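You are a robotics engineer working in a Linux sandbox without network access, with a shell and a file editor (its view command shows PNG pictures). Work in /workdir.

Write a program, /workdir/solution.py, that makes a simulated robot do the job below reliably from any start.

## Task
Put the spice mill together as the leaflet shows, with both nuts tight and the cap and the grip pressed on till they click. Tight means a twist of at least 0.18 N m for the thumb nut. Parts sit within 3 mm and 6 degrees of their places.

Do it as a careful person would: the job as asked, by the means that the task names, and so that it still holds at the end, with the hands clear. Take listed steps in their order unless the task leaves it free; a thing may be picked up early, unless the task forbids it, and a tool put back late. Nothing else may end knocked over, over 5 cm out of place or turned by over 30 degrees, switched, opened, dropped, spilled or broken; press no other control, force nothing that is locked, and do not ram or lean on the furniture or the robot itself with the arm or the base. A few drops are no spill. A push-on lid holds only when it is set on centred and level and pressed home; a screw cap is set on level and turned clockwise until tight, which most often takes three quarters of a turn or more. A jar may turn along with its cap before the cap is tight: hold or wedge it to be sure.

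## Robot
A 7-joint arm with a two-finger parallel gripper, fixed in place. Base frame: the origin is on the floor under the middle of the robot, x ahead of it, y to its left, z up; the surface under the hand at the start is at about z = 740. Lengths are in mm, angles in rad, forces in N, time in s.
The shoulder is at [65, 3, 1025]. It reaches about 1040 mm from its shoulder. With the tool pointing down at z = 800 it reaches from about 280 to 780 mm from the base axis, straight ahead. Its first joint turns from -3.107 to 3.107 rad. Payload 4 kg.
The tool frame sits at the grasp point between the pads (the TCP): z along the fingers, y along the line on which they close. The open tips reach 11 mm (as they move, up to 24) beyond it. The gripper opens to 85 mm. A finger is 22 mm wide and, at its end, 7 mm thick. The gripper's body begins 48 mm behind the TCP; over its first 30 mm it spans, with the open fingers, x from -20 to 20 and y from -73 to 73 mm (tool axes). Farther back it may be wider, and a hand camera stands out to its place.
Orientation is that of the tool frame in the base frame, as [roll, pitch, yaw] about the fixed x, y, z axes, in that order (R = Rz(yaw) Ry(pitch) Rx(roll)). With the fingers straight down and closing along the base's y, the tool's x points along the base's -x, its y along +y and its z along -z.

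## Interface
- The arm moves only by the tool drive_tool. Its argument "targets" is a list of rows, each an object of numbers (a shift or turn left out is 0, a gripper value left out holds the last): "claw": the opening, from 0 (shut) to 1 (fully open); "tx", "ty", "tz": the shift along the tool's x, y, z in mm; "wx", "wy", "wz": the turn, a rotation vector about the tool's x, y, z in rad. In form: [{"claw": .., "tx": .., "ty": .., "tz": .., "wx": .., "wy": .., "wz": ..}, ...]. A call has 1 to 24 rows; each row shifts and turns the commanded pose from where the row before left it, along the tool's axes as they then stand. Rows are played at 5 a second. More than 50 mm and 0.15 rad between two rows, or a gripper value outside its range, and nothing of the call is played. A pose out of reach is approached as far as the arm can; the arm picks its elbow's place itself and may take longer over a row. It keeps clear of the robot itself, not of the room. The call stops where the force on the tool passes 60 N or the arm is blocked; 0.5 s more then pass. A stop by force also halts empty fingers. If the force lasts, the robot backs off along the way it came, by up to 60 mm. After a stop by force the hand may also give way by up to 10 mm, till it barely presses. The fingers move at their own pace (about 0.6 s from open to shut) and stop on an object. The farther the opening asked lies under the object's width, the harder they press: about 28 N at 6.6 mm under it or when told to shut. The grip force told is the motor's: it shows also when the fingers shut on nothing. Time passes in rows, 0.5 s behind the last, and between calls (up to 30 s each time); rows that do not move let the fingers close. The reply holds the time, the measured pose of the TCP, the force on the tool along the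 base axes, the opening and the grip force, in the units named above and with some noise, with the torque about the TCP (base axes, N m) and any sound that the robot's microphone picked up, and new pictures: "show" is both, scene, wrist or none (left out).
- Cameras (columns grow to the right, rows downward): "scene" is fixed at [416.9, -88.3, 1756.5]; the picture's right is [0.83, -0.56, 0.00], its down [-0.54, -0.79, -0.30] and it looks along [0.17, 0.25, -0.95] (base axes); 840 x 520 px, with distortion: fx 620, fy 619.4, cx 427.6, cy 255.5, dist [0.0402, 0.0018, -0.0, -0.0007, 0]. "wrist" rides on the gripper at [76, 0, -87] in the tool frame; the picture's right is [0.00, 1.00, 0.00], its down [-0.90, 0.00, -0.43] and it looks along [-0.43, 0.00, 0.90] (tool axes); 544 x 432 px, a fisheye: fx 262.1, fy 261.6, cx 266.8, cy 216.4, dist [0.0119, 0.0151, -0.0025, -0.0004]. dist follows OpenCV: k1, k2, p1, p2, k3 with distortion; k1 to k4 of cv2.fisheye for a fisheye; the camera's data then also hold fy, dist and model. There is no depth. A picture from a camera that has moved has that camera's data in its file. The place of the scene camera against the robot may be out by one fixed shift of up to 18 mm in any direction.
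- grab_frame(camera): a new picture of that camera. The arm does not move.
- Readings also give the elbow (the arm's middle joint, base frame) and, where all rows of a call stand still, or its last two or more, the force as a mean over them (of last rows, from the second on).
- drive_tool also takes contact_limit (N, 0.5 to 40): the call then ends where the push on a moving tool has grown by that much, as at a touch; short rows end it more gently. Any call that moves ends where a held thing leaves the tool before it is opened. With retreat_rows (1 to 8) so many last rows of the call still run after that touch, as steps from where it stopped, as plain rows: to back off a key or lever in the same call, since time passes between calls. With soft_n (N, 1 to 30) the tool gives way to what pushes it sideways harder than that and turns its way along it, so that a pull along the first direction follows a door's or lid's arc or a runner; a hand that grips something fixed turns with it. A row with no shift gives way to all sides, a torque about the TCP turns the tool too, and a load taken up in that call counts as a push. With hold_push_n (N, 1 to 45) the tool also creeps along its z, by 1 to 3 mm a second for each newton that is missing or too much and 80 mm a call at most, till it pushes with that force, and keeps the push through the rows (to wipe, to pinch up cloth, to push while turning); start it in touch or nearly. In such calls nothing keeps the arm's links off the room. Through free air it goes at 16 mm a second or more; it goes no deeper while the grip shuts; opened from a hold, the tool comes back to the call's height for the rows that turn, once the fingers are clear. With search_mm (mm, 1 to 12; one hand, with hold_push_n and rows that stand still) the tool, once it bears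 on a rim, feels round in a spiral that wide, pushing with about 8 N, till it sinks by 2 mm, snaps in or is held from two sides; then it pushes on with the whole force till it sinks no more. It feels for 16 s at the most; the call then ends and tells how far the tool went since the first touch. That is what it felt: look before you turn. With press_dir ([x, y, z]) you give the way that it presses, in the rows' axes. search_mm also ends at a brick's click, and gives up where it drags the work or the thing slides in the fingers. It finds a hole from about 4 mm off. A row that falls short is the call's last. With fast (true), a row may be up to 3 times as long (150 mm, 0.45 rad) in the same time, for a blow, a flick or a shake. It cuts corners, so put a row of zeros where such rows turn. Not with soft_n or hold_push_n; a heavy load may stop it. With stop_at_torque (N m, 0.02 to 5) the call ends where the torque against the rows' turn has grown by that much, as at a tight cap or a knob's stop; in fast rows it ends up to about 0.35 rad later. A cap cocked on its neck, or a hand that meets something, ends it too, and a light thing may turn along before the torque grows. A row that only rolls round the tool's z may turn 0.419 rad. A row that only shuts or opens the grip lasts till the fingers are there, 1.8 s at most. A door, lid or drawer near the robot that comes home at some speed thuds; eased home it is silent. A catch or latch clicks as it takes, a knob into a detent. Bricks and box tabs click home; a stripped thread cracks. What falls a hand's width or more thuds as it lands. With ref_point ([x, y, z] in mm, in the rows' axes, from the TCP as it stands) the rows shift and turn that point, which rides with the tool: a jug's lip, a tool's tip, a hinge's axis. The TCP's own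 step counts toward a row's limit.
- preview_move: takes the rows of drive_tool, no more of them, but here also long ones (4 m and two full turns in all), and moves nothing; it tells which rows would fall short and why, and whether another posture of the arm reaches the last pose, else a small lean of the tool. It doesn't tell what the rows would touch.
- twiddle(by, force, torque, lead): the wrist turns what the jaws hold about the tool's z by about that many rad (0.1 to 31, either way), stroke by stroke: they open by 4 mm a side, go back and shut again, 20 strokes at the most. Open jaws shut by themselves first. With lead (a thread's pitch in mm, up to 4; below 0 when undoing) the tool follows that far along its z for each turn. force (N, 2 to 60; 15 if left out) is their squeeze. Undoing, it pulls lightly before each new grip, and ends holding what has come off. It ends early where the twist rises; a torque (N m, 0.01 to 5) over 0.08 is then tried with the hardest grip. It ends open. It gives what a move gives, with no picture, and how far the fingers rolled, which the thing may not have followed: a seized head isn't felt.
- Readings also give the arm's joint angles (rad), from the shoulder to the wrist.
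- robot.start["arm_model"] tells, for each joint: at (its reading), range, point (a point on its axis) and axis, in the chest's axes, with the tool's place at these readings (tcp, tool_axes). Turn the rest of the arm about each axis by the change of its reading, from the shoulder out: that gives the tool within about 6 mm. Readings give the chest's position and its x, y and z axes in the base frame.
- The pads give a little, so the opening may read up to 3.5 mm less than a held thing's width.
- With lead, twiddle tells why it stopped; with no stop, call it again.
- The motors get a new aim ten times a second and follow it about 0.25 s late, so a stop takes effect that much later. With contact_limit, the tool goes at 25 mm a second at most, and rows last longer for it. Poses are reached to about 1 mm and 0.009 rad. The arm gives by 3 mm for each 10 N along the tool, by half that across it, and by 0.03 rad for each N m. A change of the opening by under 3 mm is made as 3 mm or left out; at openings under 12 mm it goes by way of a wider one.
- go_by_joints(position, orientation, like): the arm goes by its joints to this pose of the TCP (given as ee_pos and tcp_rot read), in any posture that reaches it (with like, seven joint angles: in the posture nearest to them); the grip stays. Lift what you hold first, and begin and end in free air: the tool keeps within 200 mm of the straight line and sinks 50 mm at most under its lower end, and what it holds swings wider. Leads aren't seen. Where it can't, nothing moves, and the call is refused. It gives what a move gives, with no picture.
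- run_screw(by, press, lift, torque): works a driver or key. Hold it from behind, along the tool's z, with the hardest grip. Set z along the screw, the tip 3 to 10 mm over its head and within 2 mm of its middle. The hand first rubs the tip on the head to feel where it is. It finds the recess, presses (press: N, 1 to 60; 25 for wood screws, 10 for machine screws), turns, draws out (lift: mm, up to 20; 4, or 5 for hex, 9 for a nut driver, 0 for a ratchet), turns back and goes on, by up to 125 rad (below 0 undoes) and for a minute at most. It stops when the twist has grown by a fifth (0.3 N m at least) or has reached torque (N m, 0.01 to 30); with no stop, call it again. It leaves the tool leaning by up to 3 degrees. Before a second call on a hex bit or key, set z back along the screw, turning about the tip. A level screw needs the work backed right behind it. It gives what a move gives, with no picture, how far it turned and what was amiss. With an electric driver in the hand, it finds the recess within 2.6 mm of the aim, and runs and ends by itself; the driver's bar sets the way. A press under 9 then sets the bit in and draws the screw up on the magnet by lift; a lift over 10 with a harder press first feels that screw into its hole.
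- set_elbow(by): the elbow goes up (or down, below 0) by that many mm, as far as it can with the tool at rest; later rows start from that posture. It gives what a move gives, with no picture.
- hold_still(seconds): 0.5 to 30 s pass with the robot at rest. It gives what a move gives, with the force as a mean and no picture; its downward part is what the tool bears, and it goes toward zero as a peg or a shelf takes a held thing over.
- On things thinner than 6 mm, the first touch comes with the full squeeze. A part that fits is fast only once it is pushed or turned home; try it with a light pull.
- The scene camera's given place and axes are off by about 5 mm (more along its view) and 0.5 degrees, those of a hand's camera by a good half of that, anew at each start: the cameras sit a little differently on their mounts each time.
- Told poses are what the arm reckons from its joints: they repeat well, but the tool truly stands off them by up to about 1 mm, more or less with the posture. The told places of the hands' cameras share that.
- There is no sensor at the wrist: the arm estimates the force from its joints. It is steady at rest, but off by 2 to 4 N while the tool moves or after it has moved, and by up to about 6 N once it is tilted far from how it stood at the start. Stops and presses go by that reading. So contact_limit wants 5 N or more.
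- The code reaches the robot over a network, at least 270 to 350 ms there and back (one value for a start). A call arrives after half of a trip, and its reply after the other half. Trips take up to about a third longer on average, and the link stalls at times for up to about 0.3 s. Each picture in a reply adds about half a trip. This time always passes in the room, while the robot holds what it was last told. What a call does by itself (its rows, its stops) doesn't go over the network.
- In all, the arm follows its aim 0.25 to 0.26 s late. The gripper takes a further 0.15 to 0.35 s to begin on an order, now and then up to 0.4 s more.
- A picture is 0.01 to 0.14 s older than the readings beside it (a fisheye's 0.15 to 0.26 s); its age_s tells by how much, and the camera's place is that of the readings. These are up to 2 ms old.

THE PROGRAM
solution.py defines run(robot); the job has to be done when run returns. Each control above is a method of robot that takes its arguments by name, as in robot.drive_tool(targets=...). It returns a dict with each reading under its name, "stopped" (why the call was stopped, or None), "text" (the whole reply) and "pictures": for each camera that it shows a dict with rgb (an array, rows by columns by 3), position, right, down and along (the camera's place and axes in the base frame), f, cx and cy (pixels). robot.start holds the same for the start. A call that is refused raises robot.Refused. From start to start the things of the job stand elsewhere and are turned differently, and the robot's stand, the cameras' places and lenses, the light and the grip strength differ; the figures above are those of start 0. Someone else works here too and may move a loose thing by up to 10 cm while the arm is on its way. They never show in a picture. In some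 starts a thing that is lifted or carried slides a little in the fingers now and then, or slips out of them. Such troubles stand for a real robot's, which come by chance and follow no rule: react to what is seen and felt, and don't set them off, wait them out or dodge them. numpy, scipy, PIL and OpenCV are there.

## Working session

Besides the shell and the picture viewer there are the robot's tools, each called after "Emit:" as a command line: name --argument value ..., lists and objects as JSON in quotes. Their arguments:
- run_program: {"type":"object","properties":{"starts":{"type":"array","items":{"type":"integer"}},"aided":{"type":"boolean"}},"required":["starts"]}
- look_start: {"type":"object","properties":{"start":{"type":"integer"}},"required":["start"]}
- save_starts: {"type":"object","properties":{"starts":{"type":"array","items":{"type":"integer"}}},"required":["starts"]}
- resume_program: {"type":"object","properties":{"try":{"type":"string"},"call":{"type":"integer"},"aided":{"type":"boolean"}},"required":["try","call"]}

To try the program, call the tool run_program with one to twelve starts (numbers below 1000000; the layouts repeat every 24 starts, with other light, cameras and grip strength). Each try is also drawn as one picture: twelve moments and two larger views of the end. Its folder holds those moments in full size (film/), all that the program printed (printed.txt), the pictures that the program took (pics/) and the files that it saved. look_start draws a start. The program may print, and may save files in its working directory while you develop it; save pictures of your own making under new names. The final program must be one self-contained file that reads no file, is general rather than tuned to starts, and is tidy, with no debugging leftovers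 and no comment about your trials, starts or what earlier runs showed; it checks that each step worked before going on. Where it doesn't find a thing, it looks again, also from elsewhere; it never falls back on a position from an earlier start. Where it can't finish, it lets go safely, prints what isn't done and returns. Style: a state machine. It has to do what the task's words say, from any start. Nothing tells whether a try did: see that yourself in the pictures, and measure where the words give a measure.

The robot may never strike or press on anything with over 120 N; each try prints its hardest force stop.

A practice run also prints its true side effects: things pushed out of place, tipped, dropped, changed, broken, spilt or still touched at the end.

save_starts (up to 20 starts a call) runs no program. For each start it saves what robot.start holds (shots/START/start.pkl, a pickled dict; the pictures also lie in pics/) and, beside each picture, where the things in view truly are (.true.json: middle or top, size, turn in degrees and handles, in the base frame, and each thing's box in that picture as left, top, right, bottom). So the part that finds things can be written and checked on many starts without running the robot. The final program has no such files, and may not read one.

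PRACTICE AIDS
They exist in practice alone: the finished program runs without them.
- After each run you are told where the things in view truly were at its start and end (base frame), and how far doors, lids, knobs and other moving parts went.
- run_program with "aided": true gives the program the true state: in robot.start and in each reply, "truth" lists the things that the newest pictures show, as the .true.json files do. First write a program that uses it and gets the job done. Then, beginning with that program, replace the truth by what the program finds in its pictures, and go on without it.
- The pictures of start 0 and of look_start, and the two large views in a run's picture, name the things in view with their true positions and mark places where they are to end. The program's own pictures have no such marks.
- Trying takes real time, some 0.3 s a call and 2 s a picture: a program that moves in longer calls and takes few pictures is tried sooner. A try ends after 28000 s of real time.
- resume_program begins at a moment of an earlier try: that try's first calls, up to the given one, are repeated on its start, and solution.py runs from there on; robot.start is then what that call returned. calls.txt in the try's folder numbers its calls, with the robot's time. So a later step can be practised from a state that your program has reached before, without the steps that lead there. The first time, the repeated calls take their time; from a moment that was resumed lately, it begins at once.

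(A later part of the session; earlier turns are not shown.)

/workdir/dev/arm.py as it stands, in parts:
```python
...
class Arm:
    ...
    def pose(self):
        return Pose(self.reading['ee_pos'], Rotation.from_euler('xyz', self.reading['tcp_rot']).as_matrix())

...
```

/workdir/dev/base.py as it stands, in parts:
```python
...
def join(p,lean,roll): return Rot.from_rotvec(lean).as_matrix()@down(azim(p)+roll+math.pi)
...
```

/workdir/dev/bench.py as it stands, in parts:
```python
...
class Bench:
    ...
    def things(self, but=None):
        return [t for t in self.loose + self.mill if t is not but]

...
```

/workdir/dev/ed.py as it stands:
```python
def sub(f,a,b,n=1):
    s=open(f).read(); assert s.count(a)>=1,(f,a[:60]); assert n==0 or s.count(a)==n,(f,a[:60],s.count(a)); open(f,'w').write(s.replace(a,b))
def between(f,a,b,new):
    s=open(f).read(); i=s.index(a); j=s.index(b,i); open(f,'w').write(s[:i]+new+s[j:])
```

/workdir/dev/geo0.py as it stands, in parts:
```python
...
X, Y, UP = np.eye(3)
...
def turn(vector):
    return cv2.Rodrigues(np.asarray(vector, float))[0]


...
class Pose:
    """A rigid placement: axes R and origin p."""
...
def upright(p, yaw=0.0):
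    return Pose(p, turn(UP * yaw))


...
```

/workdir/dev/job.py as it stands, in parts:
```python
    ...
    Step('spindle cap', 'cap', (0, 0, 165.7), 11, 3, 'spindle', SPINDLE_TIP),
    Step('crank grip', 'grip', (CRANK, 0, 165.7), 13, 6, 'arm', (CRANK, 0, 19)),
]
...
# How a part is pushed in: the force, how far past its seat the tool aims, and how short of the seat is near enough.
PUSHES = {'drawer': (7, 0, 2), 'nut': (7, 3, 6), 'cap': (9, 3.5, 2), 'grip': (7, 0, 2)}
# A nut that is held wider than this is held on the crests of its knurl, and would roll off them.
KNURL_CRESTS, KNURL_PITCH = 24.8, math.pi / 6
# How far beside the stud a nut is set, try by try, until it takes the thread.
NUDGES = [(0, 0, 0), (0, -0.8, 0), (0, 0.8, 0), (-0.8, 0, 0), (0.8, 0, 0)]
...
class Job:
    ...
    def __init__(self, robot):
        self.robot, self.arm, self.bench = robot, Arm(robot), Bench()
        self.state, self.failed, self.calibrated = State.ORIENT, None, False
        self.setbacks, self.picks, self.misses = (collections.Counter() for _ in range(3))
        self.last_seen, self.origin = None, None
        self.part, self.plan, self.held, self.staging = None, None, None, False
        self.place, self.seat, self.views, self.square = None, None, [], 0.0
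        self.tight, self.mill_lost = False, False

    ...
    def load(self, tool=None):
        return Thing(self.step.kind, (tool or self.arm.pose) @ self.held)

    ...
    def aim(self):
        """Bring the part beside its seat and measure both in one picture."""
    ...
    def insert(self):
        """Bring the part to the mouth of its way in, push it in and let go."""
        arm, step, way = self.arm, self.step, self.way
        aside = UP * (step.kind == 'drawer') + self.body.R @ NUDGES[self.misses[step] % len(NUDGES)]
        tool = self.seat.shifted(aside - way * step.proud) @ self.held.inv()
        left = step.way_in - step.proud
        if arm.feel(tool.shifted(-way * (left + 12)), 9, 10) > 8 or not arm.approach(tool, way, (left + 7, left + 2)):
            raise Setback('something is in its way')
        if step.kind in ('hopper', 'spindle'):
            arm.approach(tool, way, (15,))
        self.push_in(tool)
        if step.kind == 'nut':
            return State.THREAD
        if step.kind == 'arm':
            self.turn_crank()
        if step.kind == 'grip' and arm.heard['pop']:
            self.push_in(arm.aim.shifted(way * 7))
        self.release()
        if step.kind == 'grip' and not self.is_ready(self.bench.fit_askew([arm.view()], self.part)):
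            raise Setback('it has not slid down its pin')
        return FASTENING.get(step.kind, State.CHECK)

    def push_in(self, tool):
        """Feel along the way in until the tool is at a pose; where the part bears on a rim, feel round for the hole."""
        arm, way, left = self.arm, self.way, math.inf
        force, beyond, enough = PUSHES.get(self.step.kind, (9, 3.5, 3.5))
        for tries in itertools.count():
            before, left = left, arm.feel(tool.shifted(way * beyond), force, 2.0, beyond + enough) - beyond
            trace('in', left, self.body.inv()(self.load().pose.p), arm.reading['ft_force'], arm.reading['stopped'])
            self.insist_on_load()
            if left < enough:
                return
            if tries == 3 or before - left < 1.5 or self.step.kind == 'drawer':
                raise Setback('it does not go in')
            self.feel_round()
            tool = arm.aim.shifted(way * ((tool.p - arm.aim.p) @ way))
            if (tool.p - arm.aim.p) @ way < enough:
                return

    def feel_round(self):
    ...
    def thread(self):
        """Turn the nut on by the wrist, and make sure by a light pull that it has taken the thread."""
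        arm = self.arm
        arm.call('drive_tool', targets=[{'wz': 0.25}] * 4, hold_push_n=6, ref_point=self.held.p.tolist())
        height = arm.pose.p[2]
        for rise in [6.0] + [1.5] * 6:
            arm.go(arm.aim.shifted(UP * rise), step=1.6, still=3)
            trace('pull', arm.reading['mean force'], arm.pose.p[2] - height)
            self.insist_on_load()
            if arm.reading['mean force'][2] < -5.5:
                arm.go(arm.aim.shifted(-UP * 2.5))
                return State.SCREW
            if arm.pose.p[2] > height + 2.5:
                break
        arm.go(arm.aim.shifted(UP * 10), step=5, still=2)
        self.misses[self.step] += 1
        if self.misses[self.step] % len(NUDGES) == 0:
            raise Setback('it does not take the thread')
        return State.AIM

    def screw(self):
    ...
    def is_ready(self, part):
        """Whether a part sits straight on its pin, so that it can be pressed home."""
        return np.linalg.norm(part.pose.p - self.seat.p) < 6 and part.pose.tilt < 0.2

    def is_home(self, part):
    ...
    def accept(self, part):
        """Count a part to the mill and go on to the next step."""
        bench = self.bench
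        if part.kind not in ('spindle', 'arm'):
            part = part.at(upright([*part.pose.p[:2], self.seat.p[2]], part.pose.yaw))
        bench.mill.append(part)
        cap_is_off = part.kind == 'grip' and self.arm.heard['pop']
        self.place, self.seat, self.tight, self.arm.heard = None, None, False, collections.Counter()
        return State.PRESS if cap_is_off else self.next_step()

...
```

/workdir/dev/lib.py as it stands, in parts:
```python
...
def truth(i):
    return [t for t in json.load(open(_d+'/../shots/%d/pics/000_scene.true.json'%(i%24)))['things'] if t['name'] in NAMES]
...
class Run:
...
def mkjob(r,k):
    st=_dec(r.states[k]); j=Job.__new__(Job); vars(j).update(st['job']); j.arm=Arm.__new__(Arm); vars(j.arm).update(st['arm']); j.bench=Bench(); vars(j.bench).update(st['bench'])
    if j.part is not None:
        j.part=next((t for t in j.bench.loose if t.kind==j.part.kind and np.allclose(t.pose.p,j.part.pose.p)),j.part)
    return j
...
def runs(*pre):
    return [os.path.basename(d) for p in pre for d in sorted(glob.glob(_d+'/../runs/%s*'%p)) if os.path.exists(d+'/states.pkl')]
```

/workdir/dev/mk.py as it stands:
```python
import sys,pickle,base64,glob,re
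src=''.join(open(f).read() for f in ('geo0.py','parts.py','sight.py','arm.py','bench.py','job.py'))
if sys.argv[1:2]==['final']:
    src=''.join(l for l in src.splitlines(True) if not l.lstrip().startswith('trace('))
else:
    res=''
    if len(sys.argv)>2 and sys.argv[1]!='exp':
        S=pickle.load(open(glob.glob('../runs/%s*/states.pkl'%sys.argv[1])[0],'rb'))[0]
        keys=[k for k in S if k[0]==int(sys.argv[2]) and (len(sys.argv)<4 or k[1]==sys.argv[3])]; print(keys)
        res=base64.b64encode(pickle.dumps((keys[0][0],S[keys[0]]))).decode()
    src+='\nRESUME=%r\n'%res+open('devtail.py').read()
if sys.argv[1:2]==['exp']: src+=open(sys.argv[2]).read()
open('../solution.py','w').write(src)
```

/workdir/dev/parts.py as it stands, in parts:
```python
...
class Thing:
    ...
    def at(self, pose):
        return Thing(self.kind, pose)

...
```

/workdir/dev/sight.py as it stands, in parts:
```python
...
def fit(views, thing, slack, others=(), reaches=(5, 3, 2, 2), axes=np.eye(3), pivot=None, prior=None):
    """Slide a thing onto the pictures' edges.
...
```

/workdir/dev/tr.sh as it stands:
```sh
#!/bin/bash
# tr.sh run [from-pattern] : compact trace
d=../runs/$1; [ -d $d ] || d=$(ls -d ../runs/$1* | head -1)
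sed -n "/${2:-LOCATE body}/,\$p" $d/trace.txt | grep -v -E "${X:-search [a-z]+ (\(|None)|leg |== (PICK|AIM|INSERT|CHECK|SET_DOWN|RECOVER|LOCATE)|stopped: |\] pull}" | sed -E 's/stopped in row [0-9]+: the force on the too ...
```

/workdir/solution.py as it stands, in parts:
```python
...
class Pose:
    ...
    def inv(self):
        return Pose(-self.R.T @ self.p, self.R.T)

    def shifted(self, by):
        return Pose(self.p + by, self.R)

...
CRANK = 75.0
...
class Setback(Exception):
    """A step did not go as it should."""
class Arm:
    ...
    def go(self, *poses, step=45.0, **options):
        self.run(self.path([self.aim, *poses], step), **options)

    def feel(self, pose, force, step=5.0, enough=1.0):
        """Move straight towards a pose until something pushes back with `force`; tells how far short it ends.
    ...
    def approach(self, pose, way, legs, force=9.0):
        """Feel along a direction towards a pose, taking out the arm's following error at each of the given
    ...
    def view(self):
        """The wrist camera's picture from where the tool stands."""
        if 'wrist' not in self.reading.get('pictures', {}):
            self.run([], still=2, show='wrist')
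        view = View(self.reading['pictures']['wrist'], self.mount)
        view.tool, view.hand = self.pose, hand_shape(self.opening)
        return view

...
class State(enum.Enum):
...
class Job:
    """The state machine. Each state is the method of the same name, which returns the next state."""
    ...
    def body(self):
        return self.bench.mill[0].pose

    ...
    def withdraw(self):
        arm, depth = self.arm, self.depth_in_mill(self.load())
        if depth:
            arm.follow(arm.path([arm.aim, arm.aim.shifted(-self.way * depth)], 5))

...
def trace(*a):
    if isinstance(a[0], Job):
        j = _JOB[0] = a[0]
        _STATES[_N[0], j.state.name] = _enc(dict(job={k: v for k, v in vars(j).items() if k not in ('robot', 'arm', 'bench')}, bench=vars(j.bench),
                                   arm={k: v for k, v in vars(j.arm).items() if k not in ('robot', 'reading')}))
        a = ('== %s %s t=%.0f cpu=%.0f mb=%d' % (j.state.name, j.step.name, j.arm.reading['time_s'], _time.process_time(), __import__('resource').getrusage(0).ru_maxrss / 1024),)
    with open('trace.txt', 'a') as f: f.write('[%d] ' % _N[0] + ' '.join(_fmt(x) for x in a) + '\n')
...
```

```bash
cd /workdir/dev; cat drop.py | head -50; cat > exp3.py <<'E'

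MAX_CALLS = 600
_insert = Job.insert
_OFFS = [(0, 0), (1.2, 0), (-1.2, 0), (0, 1.2), (0, -1.2), (2.2, 0), (-2.2, 0), (0, 2.2), (0, -2.2), (0, 3.2), (0, -3.2), (3.2, 0), (-3.2, 0)]
_K = [0]
def _ins(self):
    arm, step, way = self.arm, self.step, self.way
    if step.kind != 'grip' or _K[0] >= len(_OFFS) or arm.heard['pop']:
        return _insert(self)
    off = _OFFS[_K[0]]; _K[0] += 1
    tool = self.seat.shifted(self.body.R @ (*off, 0) - way * step.proud) @ self.held.inv()
    left = step.way_in - step.proud
    arm.feel(tool.shifted(-way * (left + 12)), 9, 10); arm.approach(tool, way, (left + 7, left + 2))
    short = arm.feel(tool, 7, 2.0, 2)
    trace(self)
    arm.view()
    T = arm.reading['truth']; T = T['things'] if isinstance(T, dict) else T
    trace('PROBE', off, short, arm.reading['mean force'], [(t['centre'], t.get('tilt')) for t in T if t['name'] in ('crank arm', 'crank grip')], arm.heard)
    self.withdraw()
    return State.AIM
Job.insert = _ins
E
python mk.py exp exp3.py; python -m py_compile ../solution.py
```

```text
MAX_CALLS = 1300
_NAMES={'body':'spice mill body','drawer':'spice catcher','deck':'mill deck','ring':'grinding ring','spindle':'grinding spindle','hopper':'brass hopper','cover':'hopper cover','collar':'red collar','arm':'crank arm','nut':'thumb nut','cap':'spindle cap','grip':'crank grip'}
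ODDS = {}
class _Drop:
    def __init__(s, r):
        s.r = r; s.start = r.start; s.Refused = r.Refused
        rng = np.random.default_rng(int(abs(r.start['pictures']['scene']['position'][0] * 100)))
        s.todo = {step: int(rng.integers(1, 12 if step.kind == 'body' else 36)) for step in STEPS if rng.random() < ODDS.get(step.kind, 0.6)}
        s.told = None
    def __getattr__(s, name): return getattr(s.r, name)
    def drive_tool(s, targets, **k):
        j = _JOB[0]
        if j and j.held is not None and j.step in s.todo and j.state.name in ('PICK', 'AIM', 'INSERT', 'SET_DOWN') and not k.get('hold_push_n'):
            moving = [i for i, w in enumerate(targets) if np.linalg.norm([w.get(a, 0) for a in ('tx', 'ty', 'tz')]) > 2.5]
            if len(moving) > s.todo[j.step]:
                i = moving[s.todo.pop(j.step)]
                rows = [dict(w) for w in targets[:i + 3]]; rows[i]['claw'] = min(1, (j.arm.opening + 12) / 85)
                k.pop('show', None)
                r = s.r.drive_tool(targets=rows, **k)
                s.r.drive_tool(targets=[{'claw': rows[i]['claw']}])
                r = dict(s.r.drive_tool(targets=[{'claw': 0}]))
                r['stopped'] = 'DROP the held thing left the tool'
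                trace('DROP', j.step.kind, j.state.name, np.round(r['ee_pos']), np.round(j.body.inv()(r['ee_pos'])) if j.bench.mill else '')
                return r
            s.todo[j.step] -= len(moving)
        r = s.r.drive_tool(targets=targets, **k)
        if j and j.setbacks[j.step] and 'truth' in r and r.get('pictures') and j.held is None:
            T = r['truth']['things'] if isinstance(r['truth'], dict) else r['truth']
            now = [(t['centre'], t.get('tilt')) for t in T if t['name'] == _NAMES[j.step.kind]]
            if now and now != s.told: trace('TRUTH', str(now)); s.told = now
        return r
_run = run
def run(robot): _run(_Drop(robot))
```

Emit:
run_program --starts '[222,225,215,230]' --aided true

```text
start 222: the program ran to its end; ended at 1235 s after 339 calls; force stops 0; side effects: none; picture: runs/027_start222/film.png
truly, at the start (base frame, mm): spice mill body middle [644.0, -65.0, 792.0], turned 2.0 degrees; spice catcher middle [659.0, 296.0, 762.0], turned -95.0 degrees; mill deck middle [752.0, 248.0, 756.0], turned -95.0 degrees; grinding ring middle [565.0, 204.0, 755.0], turned -95.0 degrees; grinding spindle middle [649.0, 187.0, 805.0], turned -95.0 degrees; brass hopper middle [744.0, -270.0, 767.0], turned -90.0 degrees; hopper cover middle [654.0, -210.0, 750.0], turned -90.0 degrees; red collar middle [654.0, -290.0, 750.0], turned -90.0 degrees; crank arm middle [524.0, -431.0, 751.0], turned -139.0 degrees; thumb nut middle [577.0, 343.0, 752.0], turned -95.0 degrees; thumb nut middle [572.0, 281.0, 752.0], turned -95.0 degrees; spindle cap middle [654.0, -350.0, 753.0], turned -90.0 degrees; crank grip middle [614.0, -419.0, 753.0], turned -65.0 degrees; blue mill tray middle [652.0, -270.0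, 746.0], turned -90.0 degrees
truly, at the end (base frame, mm): spice mill body middle [558.0, -5.0, 792.0], turned -91.0 degrees; spice catcher middle [547.0, -4.0, 771.0], turned -91.0 degrees; mill deck middle [559.0, -5.0, 821.0], turned -91.0 degrees; grinding ring middle [559.0, -5.0, 822.0], turned -113.0 degrees; brass hopper middle [558.0, -5.0, 854.0], turned -91.0 degrees; hopper cover middle [559.0, -4.0, 881.0], turned -56.0 degrees; red collar middle [559.0, -4.0, 891.0], turned -64.0 degrees; crank arm middle [560.0, -43.0, 905.0], turned -88.0 degrees; thumb nut middle [557.0, -73.0, 843.0], turned 154.0 degrees; thumb nut middle [560.0, 63.0, 843.0], turned -165.0 degrees; spindle cap middle [559.0, -5.0, 915.0], turned 79.0 degrees; crank grip middle [561.0, -81.0, 920.0], turned -143.0 degrees; teal mill tray middle [660.0, 256.0, 749.0], turned -95.0 degrees; blue mill tray middle [652.0, -270.0, 746.0], turned -90.0 degrees
The mill is put together.

start 225: the program ran to its end; ended at 1403 s after 422 calls; force stops 0; side effects: none; picture: runs/027_start225/film.png
truly, at the start (base frame, mm): spice mill body middle [574.0, -469.0, 792.0], turned -150.0 degrees; spice catcher middle [770.0, -245.0, 762.0], turned -135.0 degrees; mill deck middle [810.0, -341.0, 756.0], turned -135.0 degrees; grinding ring middle [639.0, -255.0, 755.0], turned -135.0 degrees; grinding spindle middle [692.0, -322.0, 805.0], turned -135.0 degrees; brass hopper middle [441.0, -682.0, 767.0], turned -135.0 degrees; hopper cover middle [420.0, -576.0, 750.0], turned -135.0 degrees; red collar middle [363.0, -632.0, 750.0], turned -135.0 degrees; crank arm middle [322.0, -560.0, 756.0], turned -146.0 degrees; thumb nut middle [737.0, -156.0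, 752.0], turned -135.0 degrees; thumb nut middle [694.0, -200.0, 752.0], turned -135.0 degrees; spindle cap middle [321.0, -675.0, 753.0], turned -135.0 degrees; crank grip middle [255.0, -516.0, 753.0], turned -10.0 degrees
truly, at the end (base frame, mm): spice mill body middle [441.0, -319.0, 792.0], turned -130.0 degrees; spice catcher middle [430.0, -311.0, 771.0], turned -129.0 degrees; mill deck middle [442.0, -319.0, 821.0], turned -130.0 degrees; grinding ring middle [441.0, -319.0, 822.0], turned -152.0 degrees; brass hopper middle [442.0, -319.0, 854.0], turned -130.0 degrees; hopper cover middle [442.0, -318.0, 881.0], turned -84.0 degrees; red collar middle [442.0, -319.0, 891.0], turned -105.0 degrees; crank arm middle [418.0, -347.0, 906.0], turned -131.0 degrees; thumb nut middle [397.0, -371.0, 843.0], turned 133.0 degrees; thumb nut middle [485.0, -267.0, 843.0], turned 178.0 degrees; spindle cap middle [442.0, -319.0, 915.0], turned -69.0 degrees; crank grip middle [392.0, -376.0, 920.0], turned 2.0 degrees; blue mill tray middle [376.0, -617.0, 746.0], turned -135.0 degrees; teal mill tray middle [745.0, -276.0, 749.0], turned -135.0 degrees
hopper cover: it is not clearly where it was
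crank grip: it has not slid down its pin
crank grip: it is not home
crank grip: it has not slid down its pin
crank grip: it is not home
crank grip: it has not slid down its pin
crank grip: it is not home
crank grip: it has not slid down its pin
crank grip: it is not home
The mill is put together.

start 215: the program ran to its end; ended at 1332 s after 355 calls; force stops 0; side effects: none; picture: runs/027_start215/film.png
truly, at the start (base frame, mm): spice mill body middle [587.0, -25.0, 792.0], turned -175.0 degrees; spice catcher middle [665.0, 278.0, 762.0], turned -96.0 degrees; mill deck middle [756.0, 228.0, 756.0], turned -96.0 degrees; grinding ring middle [569.0, 188.0, 755.0], turned -96.0 degrees; grinding spindle middle [652.0, 169.0, 805.0], turned -96.0 degrees; brass hopper middle [747.0, -246.0, 767.0], turned -94.0 degrees; hopper cover middle [661.0, -180.0, 750.0], turned -94.0 degrees; red collar middle [656.0, -260.0, 750.0], turned -94.0 degrees; crank arm middle [557.0, -267.0, 756.0], turned -63.0 degrees; thumb nut middle [584.0, 327.0, 752.0], turned -96.0 degrees; thumb nut middle [577.0, 266.0, 752.0], turned -96.0 degrees; spindle cap middle [652.0, -320.0, 753.0], turned -94.0 degrees; crank grip middle [549.0, -435.0, 753.0], turned -139.0 degrees; teal mill tray middle [665.0, 238.0, 749.0], turned -96.0 degrees
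truly, at the end (base frame, mm): spice mill body middle [560.0, 1.0, 792.0], turned -90.0 degrees; spice catcher middle [547.0, 1.0, 771.0], turned -90.0 degrees; mill deck middle [560.0, 2.0, 821.0], turned -90.0 degrees; grinding ring middle [560.0, 2.0, 822.0], turned -117.0 degrees; brass hopper middle [561.0, 2.0, 854.0], turned -90.0 degrees; hopper cover middle [561.0, 2.0, 881.0], turned -60.0 degrees; red collar middle [561.0, 2.0, 891.0], turned -73.0 degrees; crank arm middle [561.0, -36.0, 906.0], turned -91.0 degrees; thumb nut middle [561.0, -67.0, 843.0], turned 163.0 degrees; thumb nut middle [560.0, 69.0, 843.0], turned 164.0 degrees; spindle cap middle [561.0, 2.0, 915.0], turned -66.0 degrees; crank grip middle [560.0, -75.0, 920.0], turned -50.0 degrees; blue mill tray middle [655.0, -240.0, 746.0], turned -94.0 degrees; teal mill tray middle [665.0, 238.0, 749.0], turned -96.0 degrees
The mill is put together.

start 230: the program ran to its end; ended at 1337 s after 382 calls; force stops 0; side effects: none; picture: runs/027_start230/film.png
truly, at the start (base frame, mm): spice mill body middle [706.0, 28.0, 792.0], turned -28.0 degrees; spice catcher middle [664.0, 338.0, 762.0], turned -94.0 degrees; mill deck middle [757.0, 291.0, 756.0], turned -94.0 degrees; grinding ring middle [572.0, 244.0, 755.0], turned -94.0 degrees; grinding spindle middle [656.0, 228.0, 805.0], turned -94.0 degrees; brass hopper middle [752.0, -216.0, 767.0], turned -90.0 degrees; hopper cover middle [662.0, -156.0, 750.0], turned -90.0 degrees; red collar middle [661.0, -236.0, 750.0], turned -90.0 degrees; crank arm middle [570.0, -174.0, 756.0], turned -90.0 degrees; thumb nut middle [581.0, 383.0, 752.0], turned -94.0 degrees; thumb nut middle [577.0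, 321.0, 752.0], turned -94.0 degrees; spindle cap middle [661.0, -296.0, 753.0], turned -90.0 degrees; crank grip middle [560.0, -435.0, 753.0], turned 106.0 degrees; blue mill tray middle [660.0, -216.0, 746.0], turned -90.0 degrees; tea towel middle [442.0, -549.0, 764.0], its own corners [[556.0, -565.0, 741.0], [463.0, -520.0, 741.0], [324.0, -595.0, 741.0], [390.0, -508.0, 741.0]], 19% lying open
truly, at the end (base frame, mm): spice mill body middle [562.0, 42.0, 792.0], turned -85.0 degrees; spice catcher middle [550.0, 40.0, 771.0], turned -86.0 degrees; mill deck middle [563.0, 41.0, 821.0], turned -85.0 degrees; grinding ring middle [564.0, 41.0, 822.0], turned -122.0 degrees; brass hopper middle [563.0, 42.0, 854.0], turned -86.0 degrees; hopper cover middle [563.0, 42.0, 881.0], turned -36.0 degrees; red collar middle [563.0, 43.0, 891.0], turned -56.0 degrees; crank arm middle [565.0, 5.0, 905.0], turned -88.0 degrees; thumb nut middle [568.0, -26.0, 843.0], turned 172.0 degrees; thumb nut middle [557.0, 109.0, 843.0], turned -170.0 degrees; spindle cap middle [563.0, 42.0, 915.0], turned -51.0 degrees; crank grip middle [566.0, -34.0, 920.0], turned -89.0 degrees; blue mill tray middle [660.0, -216.0, 746.0], turned -90.0 degrees; teal mill tray middle [666.0, 297.0, 749.0], turned -94.0 degrees
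deck: stopped in row 3: the held thing left the tool; the commanded pose is now the measured one
second thumb nut: it is not home
red collar: it does not go in
The mill is put together.
```

```bash
cd /workdir/runs; for d in 027_*; do echo $d; grep -E "PROBE" $d/trace.txt | sed -E 's/Counter.*\{/{/; s/Counter\(\)//; s/\.00//g' | cut -c1-170; done; cd ../dev; W=170 ./tr.sh 027_start225 "PROBE (-3.2" | head -40;  W=170 ./tr.sh 027_start230 "LOCATE second" | head -22
```

```text
027_start215
[249] PROBE (0, 0) -0.70 (-1.19, -2.07, 1.69) (((561, -36, 906), 2), ((562, -74, 928), 0)) 
[256] PROBE (1.20, 0) -0.33 (-0.05, -1.41, 1.25) (((562, -36, 906), 3), ((563, -75, 928), 0)) 
[263] PROBE (-1.20, 0) -0.08 (-2.19, -1.19, 0.05) (((562, -36, 906), 3), ((564, -73, 928), 0)) 
[270] PROBE (0, 1.20) 1.32 (-1.55, -1.08, 6.21) (((563, -36, 905), 5), ((567, -74, 929), 0)) 
[277] PROBE (0, -1.20) 0.66 (-2.44, -0.16, 2.56) (((562, -36, 906), 3), ((564, -74, 929), 0)) 
[285] PROBE (2.20, 0) 1.84 (-1.67, 0.63, 5.43) (((562, -36, 905), 4), ((565, -76, 930), 0)) 
[293] PROBE (-2.20, 0) 1.69 (0.16, -0.16, 4.07) (((562, -36, 905), 4), ((565, -72, 930), 0)) 
[300] PROBE (0, 2.20) 2.14 (0.04, -2.07, 3.26) (((562, -36, 905), 5), ((566, -74, 930), 0)) 
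[307] PROBE (0, -2.20) 0.33 (-2.92, -1.18, 1.80) (((561, -36, 906), 3), ((562, -74, 929), 0)) 
[315] PROBE (0, 3.20) 1.73 (-0.10, -3.53, 4.57) (((561, -36, 905), 4), ((566, -74, 930), 0)) 
[322] PROBE (0, -3.20) 0.09 (-1.54, -2.28, 1.56) (((560, -36, 906), 3), ((560, -74, 928), 0)) 
[329] PROBE (3.20, 0) 1.34 (-1.91, -2.11, 6.18) (((560, -36, 905), 5), ((561, -77, 930), 0)) 
[336] PROBE (-3.20, 0) 1.27 (-0.66, 0.08, 4.78) (((560, -36, 905), 5), ((560, -71, 929), 0)) 
027_start222
[236] PROBE (0, 0) 0.38 (0.68, -3.02, 0.11) (((558, -42, 906), 3), ((558, -81, 929), 0)) 
[243] PROBE (1.20, 0) -0.35 (-1.19, -3.14, 1.12) (((558, -42, 906), 3), ((558, -81, 927), 1)) 
[250] PROBE (-1.20, 0) 0.43 (-1.81, -4.68, 0.79) (((559, -41, 905), 4), ((559, -79, 928), 1)) 
[257] PROBE (0, 1.20) 0.25 (0.63, -2.44, 0.60) (((559, -42, 906), 3), ((560, -80, 927), 1)) 
[264] PROBE (0, -1.20) -0.37 (-0.36, -0.45, -1.27) (((559, -42, 906), 3), ((559, -80, 927), 1)) 
[271] PROBE (2.20, 0) -0.85 (1.80, -0.41, -1.13) (((559, -43, 905), 3), ((560, -81, 927), 1)) 
[278] PROBE (-2.20, 0) 1.63 (0.77, -1.55, 3.28) (((559, -43, 904), 6), ((560, -79, 928), 1)) 
[285] PROBE (0, 2.20) 1.57 (-1.56, -3.56, 2.27) (((559, -43, 904), 5), ((562, -80, 929), 1)) 
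[292] PROBE (0, -2.20) 1.24 (0.81, -2.55, 4.53) (((560, -43, 904), 6), ((558, -80, 929), 1)) 
[299] PROBE (0, 3.20) 1.84 (0, -3.43, 3.24) (((560, -43, 904), 5), ((564, -81, 929), 1)) 
[306] PROBE (0, -3.20) 1.90 (-0.93, -2.36, 2.39) (((560, -43, 904), 5), ((558, -80, 929), 1)) 
[313] PROBE (3.20, 0) 2.07 (-0.14, -1.58, 3.19) (((560, -43, 904), 6), ((562, -83, 929), 1)) 
[320] PROBE (-3.20, 0) 1.93 (0.22, -3.31, 2.34) (((560, -43, 904), 6), ((561, -78, 929), 1)) 
027_start225
[236] PROBE (0, 0) -0.47 (1.51, 1.62, 1.47) (((419, -347, 906), 2), ((394, -376, 927), 0)) 
[243] PROBE (1.20, 0) 0.60 (-0.45, 1.40, 2.41) (((418, -347, 906), 2), ((393, -377, 928), 0)) 
[250] PROBE (-1.20, 0) 0.30 (0.29, 0.74, 2.84) (((419, -347, 906), 2), ((394, -376, 928), 0)) 
[258] PROBE (0, 1.20) 1.80 (-0.55, -0.78, 4.01) (((418, -347, 905), 4), ((395, -377, 930), 0)) 
[265] PROBE (0, -1.20) 0.15 (1.16, 0.03, 2.09) (((418, -347, 906), 2), ((392, -375, 928), 0)) 
[272] PROBE (2.20, 0) 0.04 (3.03, 1.48, 3.97) (((418, -348, 905), 3), ((393, -377, 928), 0)) 
[280] PROBE (-2.20, 0) 2 (0.73, 1.26, 5.17) (((418, -347, 905), 4), ((394, -375, 930), 0)) 
[288] PROBE (0, 2.20) 1.98 (1.70, 2.26, 4.52) (((418, -347, 905), 4), ((395, -378, 930), 0)) 
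[296] PROBE (0, -2.20) 1.51 (-1.15, -0.79, 4.96) (((418, -347, 905), 5), ((391, -375, 930), 0)) 
[304] PROBE (0, 3.20) 1.93 (0.35, 0.54, 4.54) (((418, -347, 905), 5), ((395, -378, 930), 1)) 
[314] PROBE (0, -3.20) 1.89 (-0.28, 0.80, 5.19) (((418, -347, 905), 5), ((390, -374, 930), 0)) 
[323] PROBE (3.20, 0) -0.79 (0.62, 0.97, 3.72) (((417, -347, 904), 7), ((390, -377, 927), 0)) {'pop': 1})
027_start230
[274] PROBE (0, 0) -0.11 (-0.64, 0.59, 1.15) (((567, 5, 906), 3), ((570, -34, 928), 0)) 
[281] PROBE (1.20, 0) -0.47 (-0.08, 1.52, 0.83) (((567, 5, 905), 3), ((571, -34, 928), 0)) 
[288] PROBE (-1.20, 0) 1.32 (0.24, -0.88, 4.10) (((567, 4, 905), 5), ((571, -32, 929), 0)) 
[296] PROBE (0, 1.20) 1.97 (-0.28, 0.37, 2.87) (((566, 4, 905), 4), ((571, -33, 931), 0)) 
[303] PROBE (0, -1.20) 0.42 (-0.42, -0.19, 1.75) (((566, 4, 906), 3), ((569, -33, 928), 0)) 
[311] PROBE (2.20, 0) 1.60 (-0.22, 0.29, 4.05) (((567, 4, 905), 5), ((571, -36, 930), 0)) 
[318] PROBE (-2.20, 0) 1.28 (0.49, -1.99, 4.85) (((566, 4, 904), 5), ((571, -32, 929), 0)) 
[325] PROBE (0, 2.20) 1.44 (0.73, -1.75, 4.02) (((566, 4, 905), 5), ((572, -34, 929), 0)) 
[332] PROBE (0, -2.20) 0.10 (-0.17, -0.28, 0.28) (((565, 5, 906), 3), ((567, -34, 928), 0)) 
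[339] PROBE (0, 3.20) 1.47 (0.76, -0.20, 4.49) (((566, 4, 904), 6), ((572, -34, 929), 0)) 
[346] PROBE (0, -3.20) 1.25 (0.13, 0.09, 6.22) (((566, 4, 904), 5), ((566, -35, 929), 0)) 
[353] PROBE (3.20, 0) 1.09 (-0.18, 0.18, 4.99) (((565, 4, 904), 6), ((568, -37, 929), 0)) 
[363] PROBE (-3.20, 0) 2.08 (-0.75, -1.44, 3.20) (((565, 4, 904), 5), ((567, -30, 929), 0)) 
[130] close [580.16 383.16 751.81] [-0.62 -0.44 -0.01] 2.32 0.00 0.83
[130] grasp [580.16 383.16 771.01] ([-0. -0. 0.], 0.19) 43.30 False ([-0. 0. 0.], 0.14)
[137] closed [-0.23 -0. 0.59] 23.90 25.40 (-0.20, -0.50, 1.30)
[140] load [-0.26 -0.69 -0.88] [-0. 0. -0.] 0.72
[140] mill [562.71 42.46 739.67] [0.41 0.31 -0.06] 0.03 0.90
[144] in 0.75 [67.76 -0.53 102.46] (-1.00, 0.10, 2.70) TOUCH
[144] == THREAD second thumb nut t=590
[146] lag [0. -0.1 -6. ] [0. -0. -0.] (3.40, 2.00, -3.20) 534.11
[148] == SCREW second thumb nut t=597
[149] twiddle fingers rolled: 15.184 | strokes: 6 [69.5 -0.95 101.15]
[150] twiddle fingers rolled: 15.708 | strokes: 6 [69.75 -1.06 99.16]
[154] mill [561.9 41.89 739.65] [-0.81 -0.58 -0.02] -0.54 0.86
[154] check [68.04 0.65 98.82] 0.60 45.54 0.56 (0.51, 0.56, 0.53, 0.45)
[154] SETBACK it is not home 
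[157] == EXAMINE second thumb nut t=791
[160] examined 3 [567.02 -26.03 843.34] [-0.76 -0.23 -2.39] -106.00 1.88 0.70
[160] novel 1.00 0.97
[161] close [661.11 -155.57 749.78] [-0.52 0.13 0.13] -8.29 0.00 0.73
[161] grasp [661.11 -155.57 765.51] ([0. -0. 0.], -0.42) 76 False ([-0. 0. 0.], -0.01)
[165] closed [-0.28 0. -0.21] 57.30 25.90 (0.40, 1.10, 1.50)
[167] load [-0.18 -0.66 -0.66] [-0. 0. -0.] 0.75
[167] mill [562.42 41.78 739.61] [0.52 -0.11 -0.04] -0.02 0.87
```

```bash
cd /workdir/dev; cat > t45.py <<'E'
from lib import *
import sys
for name in runs('027'):
    r=Run(name); ks=list(r.states); out=[]
    for i,k in enumerate(ks[:-1]):
        if k[1]!='AIM': continue
        j=mkjob(r,k)
        if j.step.kind!='grip' or j.arm.heard['pop']: continue
        n=[n for n in r.files if k[0]<n<=ks[i+1][0]]
        if not n: continue
        n=n[-1]; v=r.view(n); j2=mkjob(r,ks[i+1]); b=j2.bench
        g=next(t for t in b.mill if t.kind=='arm'); hid=b.things(but=g)+[j2.load(v.tool)]
        T=r.truth[n]; T=T['things'] if isinstance(T,dict) else T
        A=next(t for t in T if t['name']=='crank arm'); G=next(t for t in T if t['name']=='crank grip')
        B=j2.body.inv(); row='%d true %s %s | used %s %.1f'%(n,np.round(B(A['centre']),1),A.get('tilt'),np.round(B(g.pose((75,0,19))),1),math.degrees(g.pose.tilt))
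        for sl in (0.005,0.02):
            p=upright([*g.pose.p[:2],j2.body.p[2]+155.8],g.pose.yaw)@Pose((0,0,0),turn(Y*0.04))
            f=fit([v],g.at(p),(1,1,0.3,sl,sl,0.05),hid,pivot=p.p)
            row+=' | %s %.1f %.2f'%(np.round(f.pose((75,0,19))-g.pose((75,0,19)),1)@np.eye(3) if 0 else np.round(B(f.pose((75,0,19)))-B(g.pose((75,0,19))),1),math.degrees(f.pose.tilt),f.match-g.match)
        out.append(row)
    print(name); print('\n'.join(out[:3]))
E
python t45.py; python - <<'E'
from lib import *
r=Run('027_start222'); n=max(r.truth); T=r.truth[n]; T=T['things'] if isinstance(T,dict) else T
for t in T:
    if t['name'] in('crank arm','grinding spindle','spindle cap','red collar'): print({k:v for k,v in t.items() if k!='box'})
E
```

```text
027_start215
244 true [ 36.6   1.2 166.1] 2 | used [ 74.5   0.9 174.2] 2.0 | [-0.1 -0.8 -2.3] 2.3 0.01 | [-0.1 -0.8 -2.6] 2.5 0.01
251 true [ 36.6   1.2 166.1] 2 | used [ 74.6   1.1 174. ] 2.0 | [-0.2 -0.7 -2.2] 2.3 0.00 | [-0.2 -0.7 -2.5] 2.6 0.01
258 true [ 36.8   1.9 166.1] 3 | used [ 74.8   2.1 174. ] 2.1 | [-0.2 -0.6 -2. ] 2.3 -0.02 | [-0.2 -0.6 -2.1] 2.4 -0.02
027_start222
231 true [ 37.8  -0.9 166.4] 3 | used [ 75.7  -0.3 172.7] 3.0 | [-0.5 -0.4 -0.9] 2.4 -0.02 | [-0.5 -0.8 -1.7] 3.0 0.01
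238 true [ 37.9  -1.  166.4] 3 | used [ 75.7   0.  172.5] 3.1 | [-0.4 -0.3 -0.7] 2.3 -0.03 | [-0.4 -0.7 -1.5] 3.0 -0.00
245 true [ 37.9  -0.9 166.5] 3 | used [ 75.7   0.5 172.3] 3.1 | [-0.4 -0.2 -0.5] 2.3 -0.03 | [-0.4 -0.6 -1.2] 2.9 -0.02
027_start225
231 true [ 35.8   2.3 166.8] 2 | used [ 74.4   0.6 174.1] 1.6 | [-0.1 -0.4 -2.2] 2.3 0.01 | [-0.  -0.3 -2.3] 2.4 0.00
238 true [ 35.9   0.7 166.8] 2 | used [ 74.4   0.1 174. ] 1.7 | [-0.1 -0.4 -2.1] 2.3 -0.01 | [-0.1 -0.3 -2.2] 2.4 -0.01
245 true [ 35.6   0.4 166.9] 2 | used [ 74.4   0.  173.9] 1.8 | [-0.1 -0.4 -2. ] 2.3 0.00 | [-0.  -0.3 -2.3] 2.6 0.01
027_start230
269 true [ 36.7   0.7 166.6] 3 | used [ 74.7   0.9 173.9] 2.1 | [-0.3 -0.6 -2.1] 2.3 -0.02 | [-0.3 -0.5 -2.5] 2.7 -0.01
276 true [ 36.8   1.6 166.6] 3 | used [ 74.7   1.3 173.7] 2.1 | [-0.2 -0.5 -1.9] 2.3 -0.01 | [-0.2 -0.4 -2.4] 2.8 0.00
283 true [ 36.9   1.6 166.6] 3 | used [ 74.9   1.3 173.5] 2.2 | [-0.2 -0.5 -1.8] 2.3 -0.01 | [-0.2 -0.4 -2.1] 2.7 0.00
{'name': 'grinding spindle', 'centre': [559.0, -5.0, 856.0], 'size': [26.0, 26.0, 120.0], 'yaw': -88.0, 'tilt': 0, 'foot_top_z': [796.0, 916.0]}
{'name': 'red collar', 'centre': [559.0, -4.0, 891.0], 'size': [24.0, 24.0, 10.0], 'yaw': -64.0, 'tilt': 0, 'foot_top_z': [886.0, 896.0]}
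{'name': 'crank arm', 'centre': [560.0, -43.0, 905.0], 'size': [96.0, 22.0, 22.0], 'yaw': -88.0, 'tilt': 3, 'foot_top_z': [892.0, 919.0]}
{'name': 'spindle cap', 'centre': [559.0, -5.0, 915.0], 'size': [18.0, 18.0, 17.0], 'yaw': 79.0, 'tilt': 0, 'foot_top_z': [907.0, 924.0]}
```

```bash
cd /workdir/dev; W=150 X='search [a-z]+ (\(|None)|leg |== (PICK|AIM|INSERT|CHECK|SET_DOWN|RECOVER|LOCATE)|stopped: |\] pull|novel|\] mill|\] load|closed|last' ./tr.sh 027_start225 "PROBE (3.2" | head -50
```

```text
[323] PROBE (3.20, 0) -0.79 (0.62, 0.97, 3.72) (((417.00, -347.00, 904.00), 7), ((390.00, -377.00, 927.00), 0)) Counter({'pop': 1})
[325] guide [74.76 -1.83 172.83] -2.07 0.57
[329] in 0.16 [74.69 -1.6 171.88] (-0.70, 0.90, 2.50) None
[330] in 0.18 [74.68 -2.03 164.88] (1.60, 0.10, 3.10) None
[332] SETBACK it has not slid down its pin 
[335] check [74.21 -1.51 165.6 ] 0.47 90.00 0.21 (0.21, 0.19, 0.17, 0.13, 0.11, 0.11)
[335] SETBACK it is not home 
[337] == EXAMINE crank grip t=1180
[340] examined 3 [389.11 -377.4 914.94] [-2.07 -1.98 -6.45] -127.11 8.57 0.65
[340] grasp [388.37 -378.38 932.84] ([0. 0. 0.], 1.78) 46 False ([0.12 0.09 0. ], -0.11)
[346] guide [74.61 -2.15 172.83] -1.96 0.50
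[350] in 0.19 [75.05 -1.71 171.94] (-0.90, 0.60, 3.00) None
[351] in 0.73 [75.42 -1.53 165.44] (1.80, 0.10, 4.80) None
[353] SETBACK it has not slid down its pin 
[356] check [74.56 -1.44 165.51] 0.57 254.95 0.20 (0.20, 0.17, 0.15, 0.14, 0.11, 0.09)
[356] SETBACK it is not home 
[358] == EXAMINE crank grip t=1233
[361] examined 3 [388.91 -377.46 915.04] [-2.26 -2.05 -6.35] -127.19 8.75 0.62
[361] grasp [388.15 -378.46 932.96] ([0. 0. 0.], 1.78) 46 False ([0.12 0.09 0. ], -0.11)
[367] guide [74.6 -2.26 172.9 ] -1.86 0.53
[371] in -0.37 [75.21 -2.88 171.36] (0.30, -0.40, 2.80) None
[372] in -0.17 [75.22 -2.74 164.56] (-0.30, -1.20, 3.20) None
[374] SETBACK it has not slid down its pin 
[377] check [74.3 -2.47 165.65] 0.54 255.06 0.20 (0.20, 0.18, 0.14, 0.13, 0.09, 0.08)
[377] SETBACK it is not home 
[379] == EXAMINE crank grip t=1287
[382] examined 3 [389.41 -377.59 915. ] [-1.69 -2.75 -6.36] -126.24 8.61 0.63
[382] grasp [388.69 -378.58 932.91] ([0. 0. 0.], 1.79) 46 False ([0.12 0.09 0. ], -0.11)
[388] guide [74.58 -2.76 172.89] -2.23 0.54
[392] in -0.04 [74.71 -2.85 171.67] (0.60, 0.30, 2.60) None
[393] in 0.46 [75.16 -2.61 165.17] (-0.70, -0.50, 2.20) None
[395] SETBACK it has not slid down its pin 
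[398] check [74.16 -2.7 165.62] 0.47 255.00 0.20 (0.20, 0.17, 0.14, 0.12, 0.13, 0.09)
[398] SETBACK it is not home 
[400] == EXAMINE crank grip t=1340
[403] examined 3 [389.77 -377.52 915.26] [-0.97 -2.69 -6.07] -126.18 8.50 0.65
[403] == PINCH crank grip t=1352
[405] side ([-0.08 -1.57 0. ], -0.76) (-1.73, 1.05, 0.01, 2.10, -1.46, 1.57, 1.59) (-3.10, -360.00, 1233.20) [-0. 0. 0.]
[410] heard: 'snap'
[411] pinched 44.80 43.10 (-2.90, 0.00, 0.40) [-0.04 -0.95 -0.48] Counter({'pop': 1, 'snap': 1})
[414] check [73.74 -2.55 165.66] 0.11 255.02 0.18 (0.18, 0.12, 0.11, 0.10, 0.12, 0.11)
[414] == PRESS crank grip t=1384
[418] touch 2.94 (0.10, 0.80, 3.10) Counter()
[419] heard: 'snap'
[419] press 20 [1.2 -0.33 1.84] (-0.89, 1.78, 18.05) Counter({'snap': 1})
[420] lag [-1.3 0. -10.6] [0. 0.01 -0. ] (-0.10, 0.60, 0.50) 558.35
[421] == FINISH crank grip t=1400
```

```bash
cd /workdir/dev; cat > e17.py <<'E'
from ed import *
sub('job.py',"13, 6, 'arm', (CRANK, 0, 19)),","13, 6, 'arm', (CRANK + 0.4, 0, 22)),")
sub('job.py',"'grip': (7, 0, 2)}\n","""'grip': (7, 0, 4)}
# The crank hangs down by its play on the square, and gives way so easily that a grip which misses the pin
# holds the tool back by little more than this.
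CRANK_DROOP, PIN_MISSED = 0.044, 0.85
""")
sub('job.py',"# How far beside the stud a nut is set, try by try, until it takes the thread.","# How far beside its stud or pin a part is set, try by try, until it goes on.")
sub('job.py',"""        self.push_in(tool)
        if step.kind == 'nut':
""","""        short = self.push_in(tool)
        if step.kind == 'grip' and short > PIN_MISSED:
            return self.aim_again('it does not find its pin')
        if step.kind == 'nut':
""")
sub('job.py','''        """Feel along the way in until the tool is at a pose; where the part bears on a rim, feel round for the hole."""
''','''        """Feel along the way in towards a pose of the tool, and round for the hole where the part bears on a rim;
        tells how far short it ends."""
''')
sub('job.py',"""            if left < enough:
                return
""","""            if left < enough:
                return left
""")
sub('job.py',"""            tool = arm.aim.shifted(way * ((tool.p - arm.aim.p) @ way))
            if (tool.p - arm.aim.p) @ way < enough:
                return
""","""            rest = (tool.p - arm.aim.p) @ way
            if rest < enough:
                return rest
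            tool = arm.aim.shifted(way * rest)

    def aim_again(self, trouble):
        \"\"\"Lift the part off the stud or pin that it has missed, for a try a little to one side.\"\"\"
        self.arm.go(self.arm.aim.shifted(UP * 10), step=5, still=2)
        self.misses[self.step] += 1
        if self.misses[self.step] % len(NUDGES) == 0:
            raise Setback(trouble)
        return State.AIM
""")
sub('job.py',"""        arm.go(arm.aim.shifted(UP * 10), step=5, still=2)
        self.misses[self.step] += 1
        if self.misses[self.step] % len(NUDGES) == 0:
            raise Setback('it does not take the thread')
        return State.AIM
""","""        return self.aim_again('it does not take the thread')
""")
sub('job.py',"""        \"\"\"Whether a part sits straight on its pin, so that it can be pressed home.\"\"\"
        return np.linalg.norm(part.pose.p - self.seat.p) < 6 and part.pose.tilt < 0.2
""","""        \"\"\"Whether a part sits straight on its pin, so that it can be pressed home; a loose crank hangs lower.\"\"\"
        *aside, rise = part.pose.p - self.seat.p
        return math.hypot(*aside, max(rise, 0)) < 6 and rise > -9 and part.pose.tilt < 0.2
""")
sub('job.py',"""        if part.kind not in ('spindle', 'arm'):
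            part = part.at(upright([*part.pose.p[:2], self.seat.p[2]], part.pose.yaw))
""","""        if part.kind != 'spindle':
            droop = Pose(UP * 0.7, turn(Y * CRANK_DROOP)) if part.kind == 'arm' else Pose()
            part = part.at(upright([*part.pose.p[:2], self.seat.p[2]], part.pose.yaw) @ droop)
""")
E
python e17.py; sed -i 's/_OFFS = .*/_OFFS = [(0, 0), (1.2, 0), (-1.2, 0), (0, 1.2), (0, -1.2), (1.8, 0), (-1.8, 0), (0, 1.8), (0, -1.8)]/' exp3.py; python mk.py exp exp3.py; python -m py_compile ../solution.py; sed -n 1,95p geo0.py | grep -n "yaw" -A3 | head -20
```

```text
79:    def yaw(self):
80-        return heading(self.R[:, 0])
81-
82-    @property
--
87:def upright(p, yaw=0.0):
88:    return Pose(p, turn(UP * yaw))
89-
90-
91-def square_up(matrix):
```

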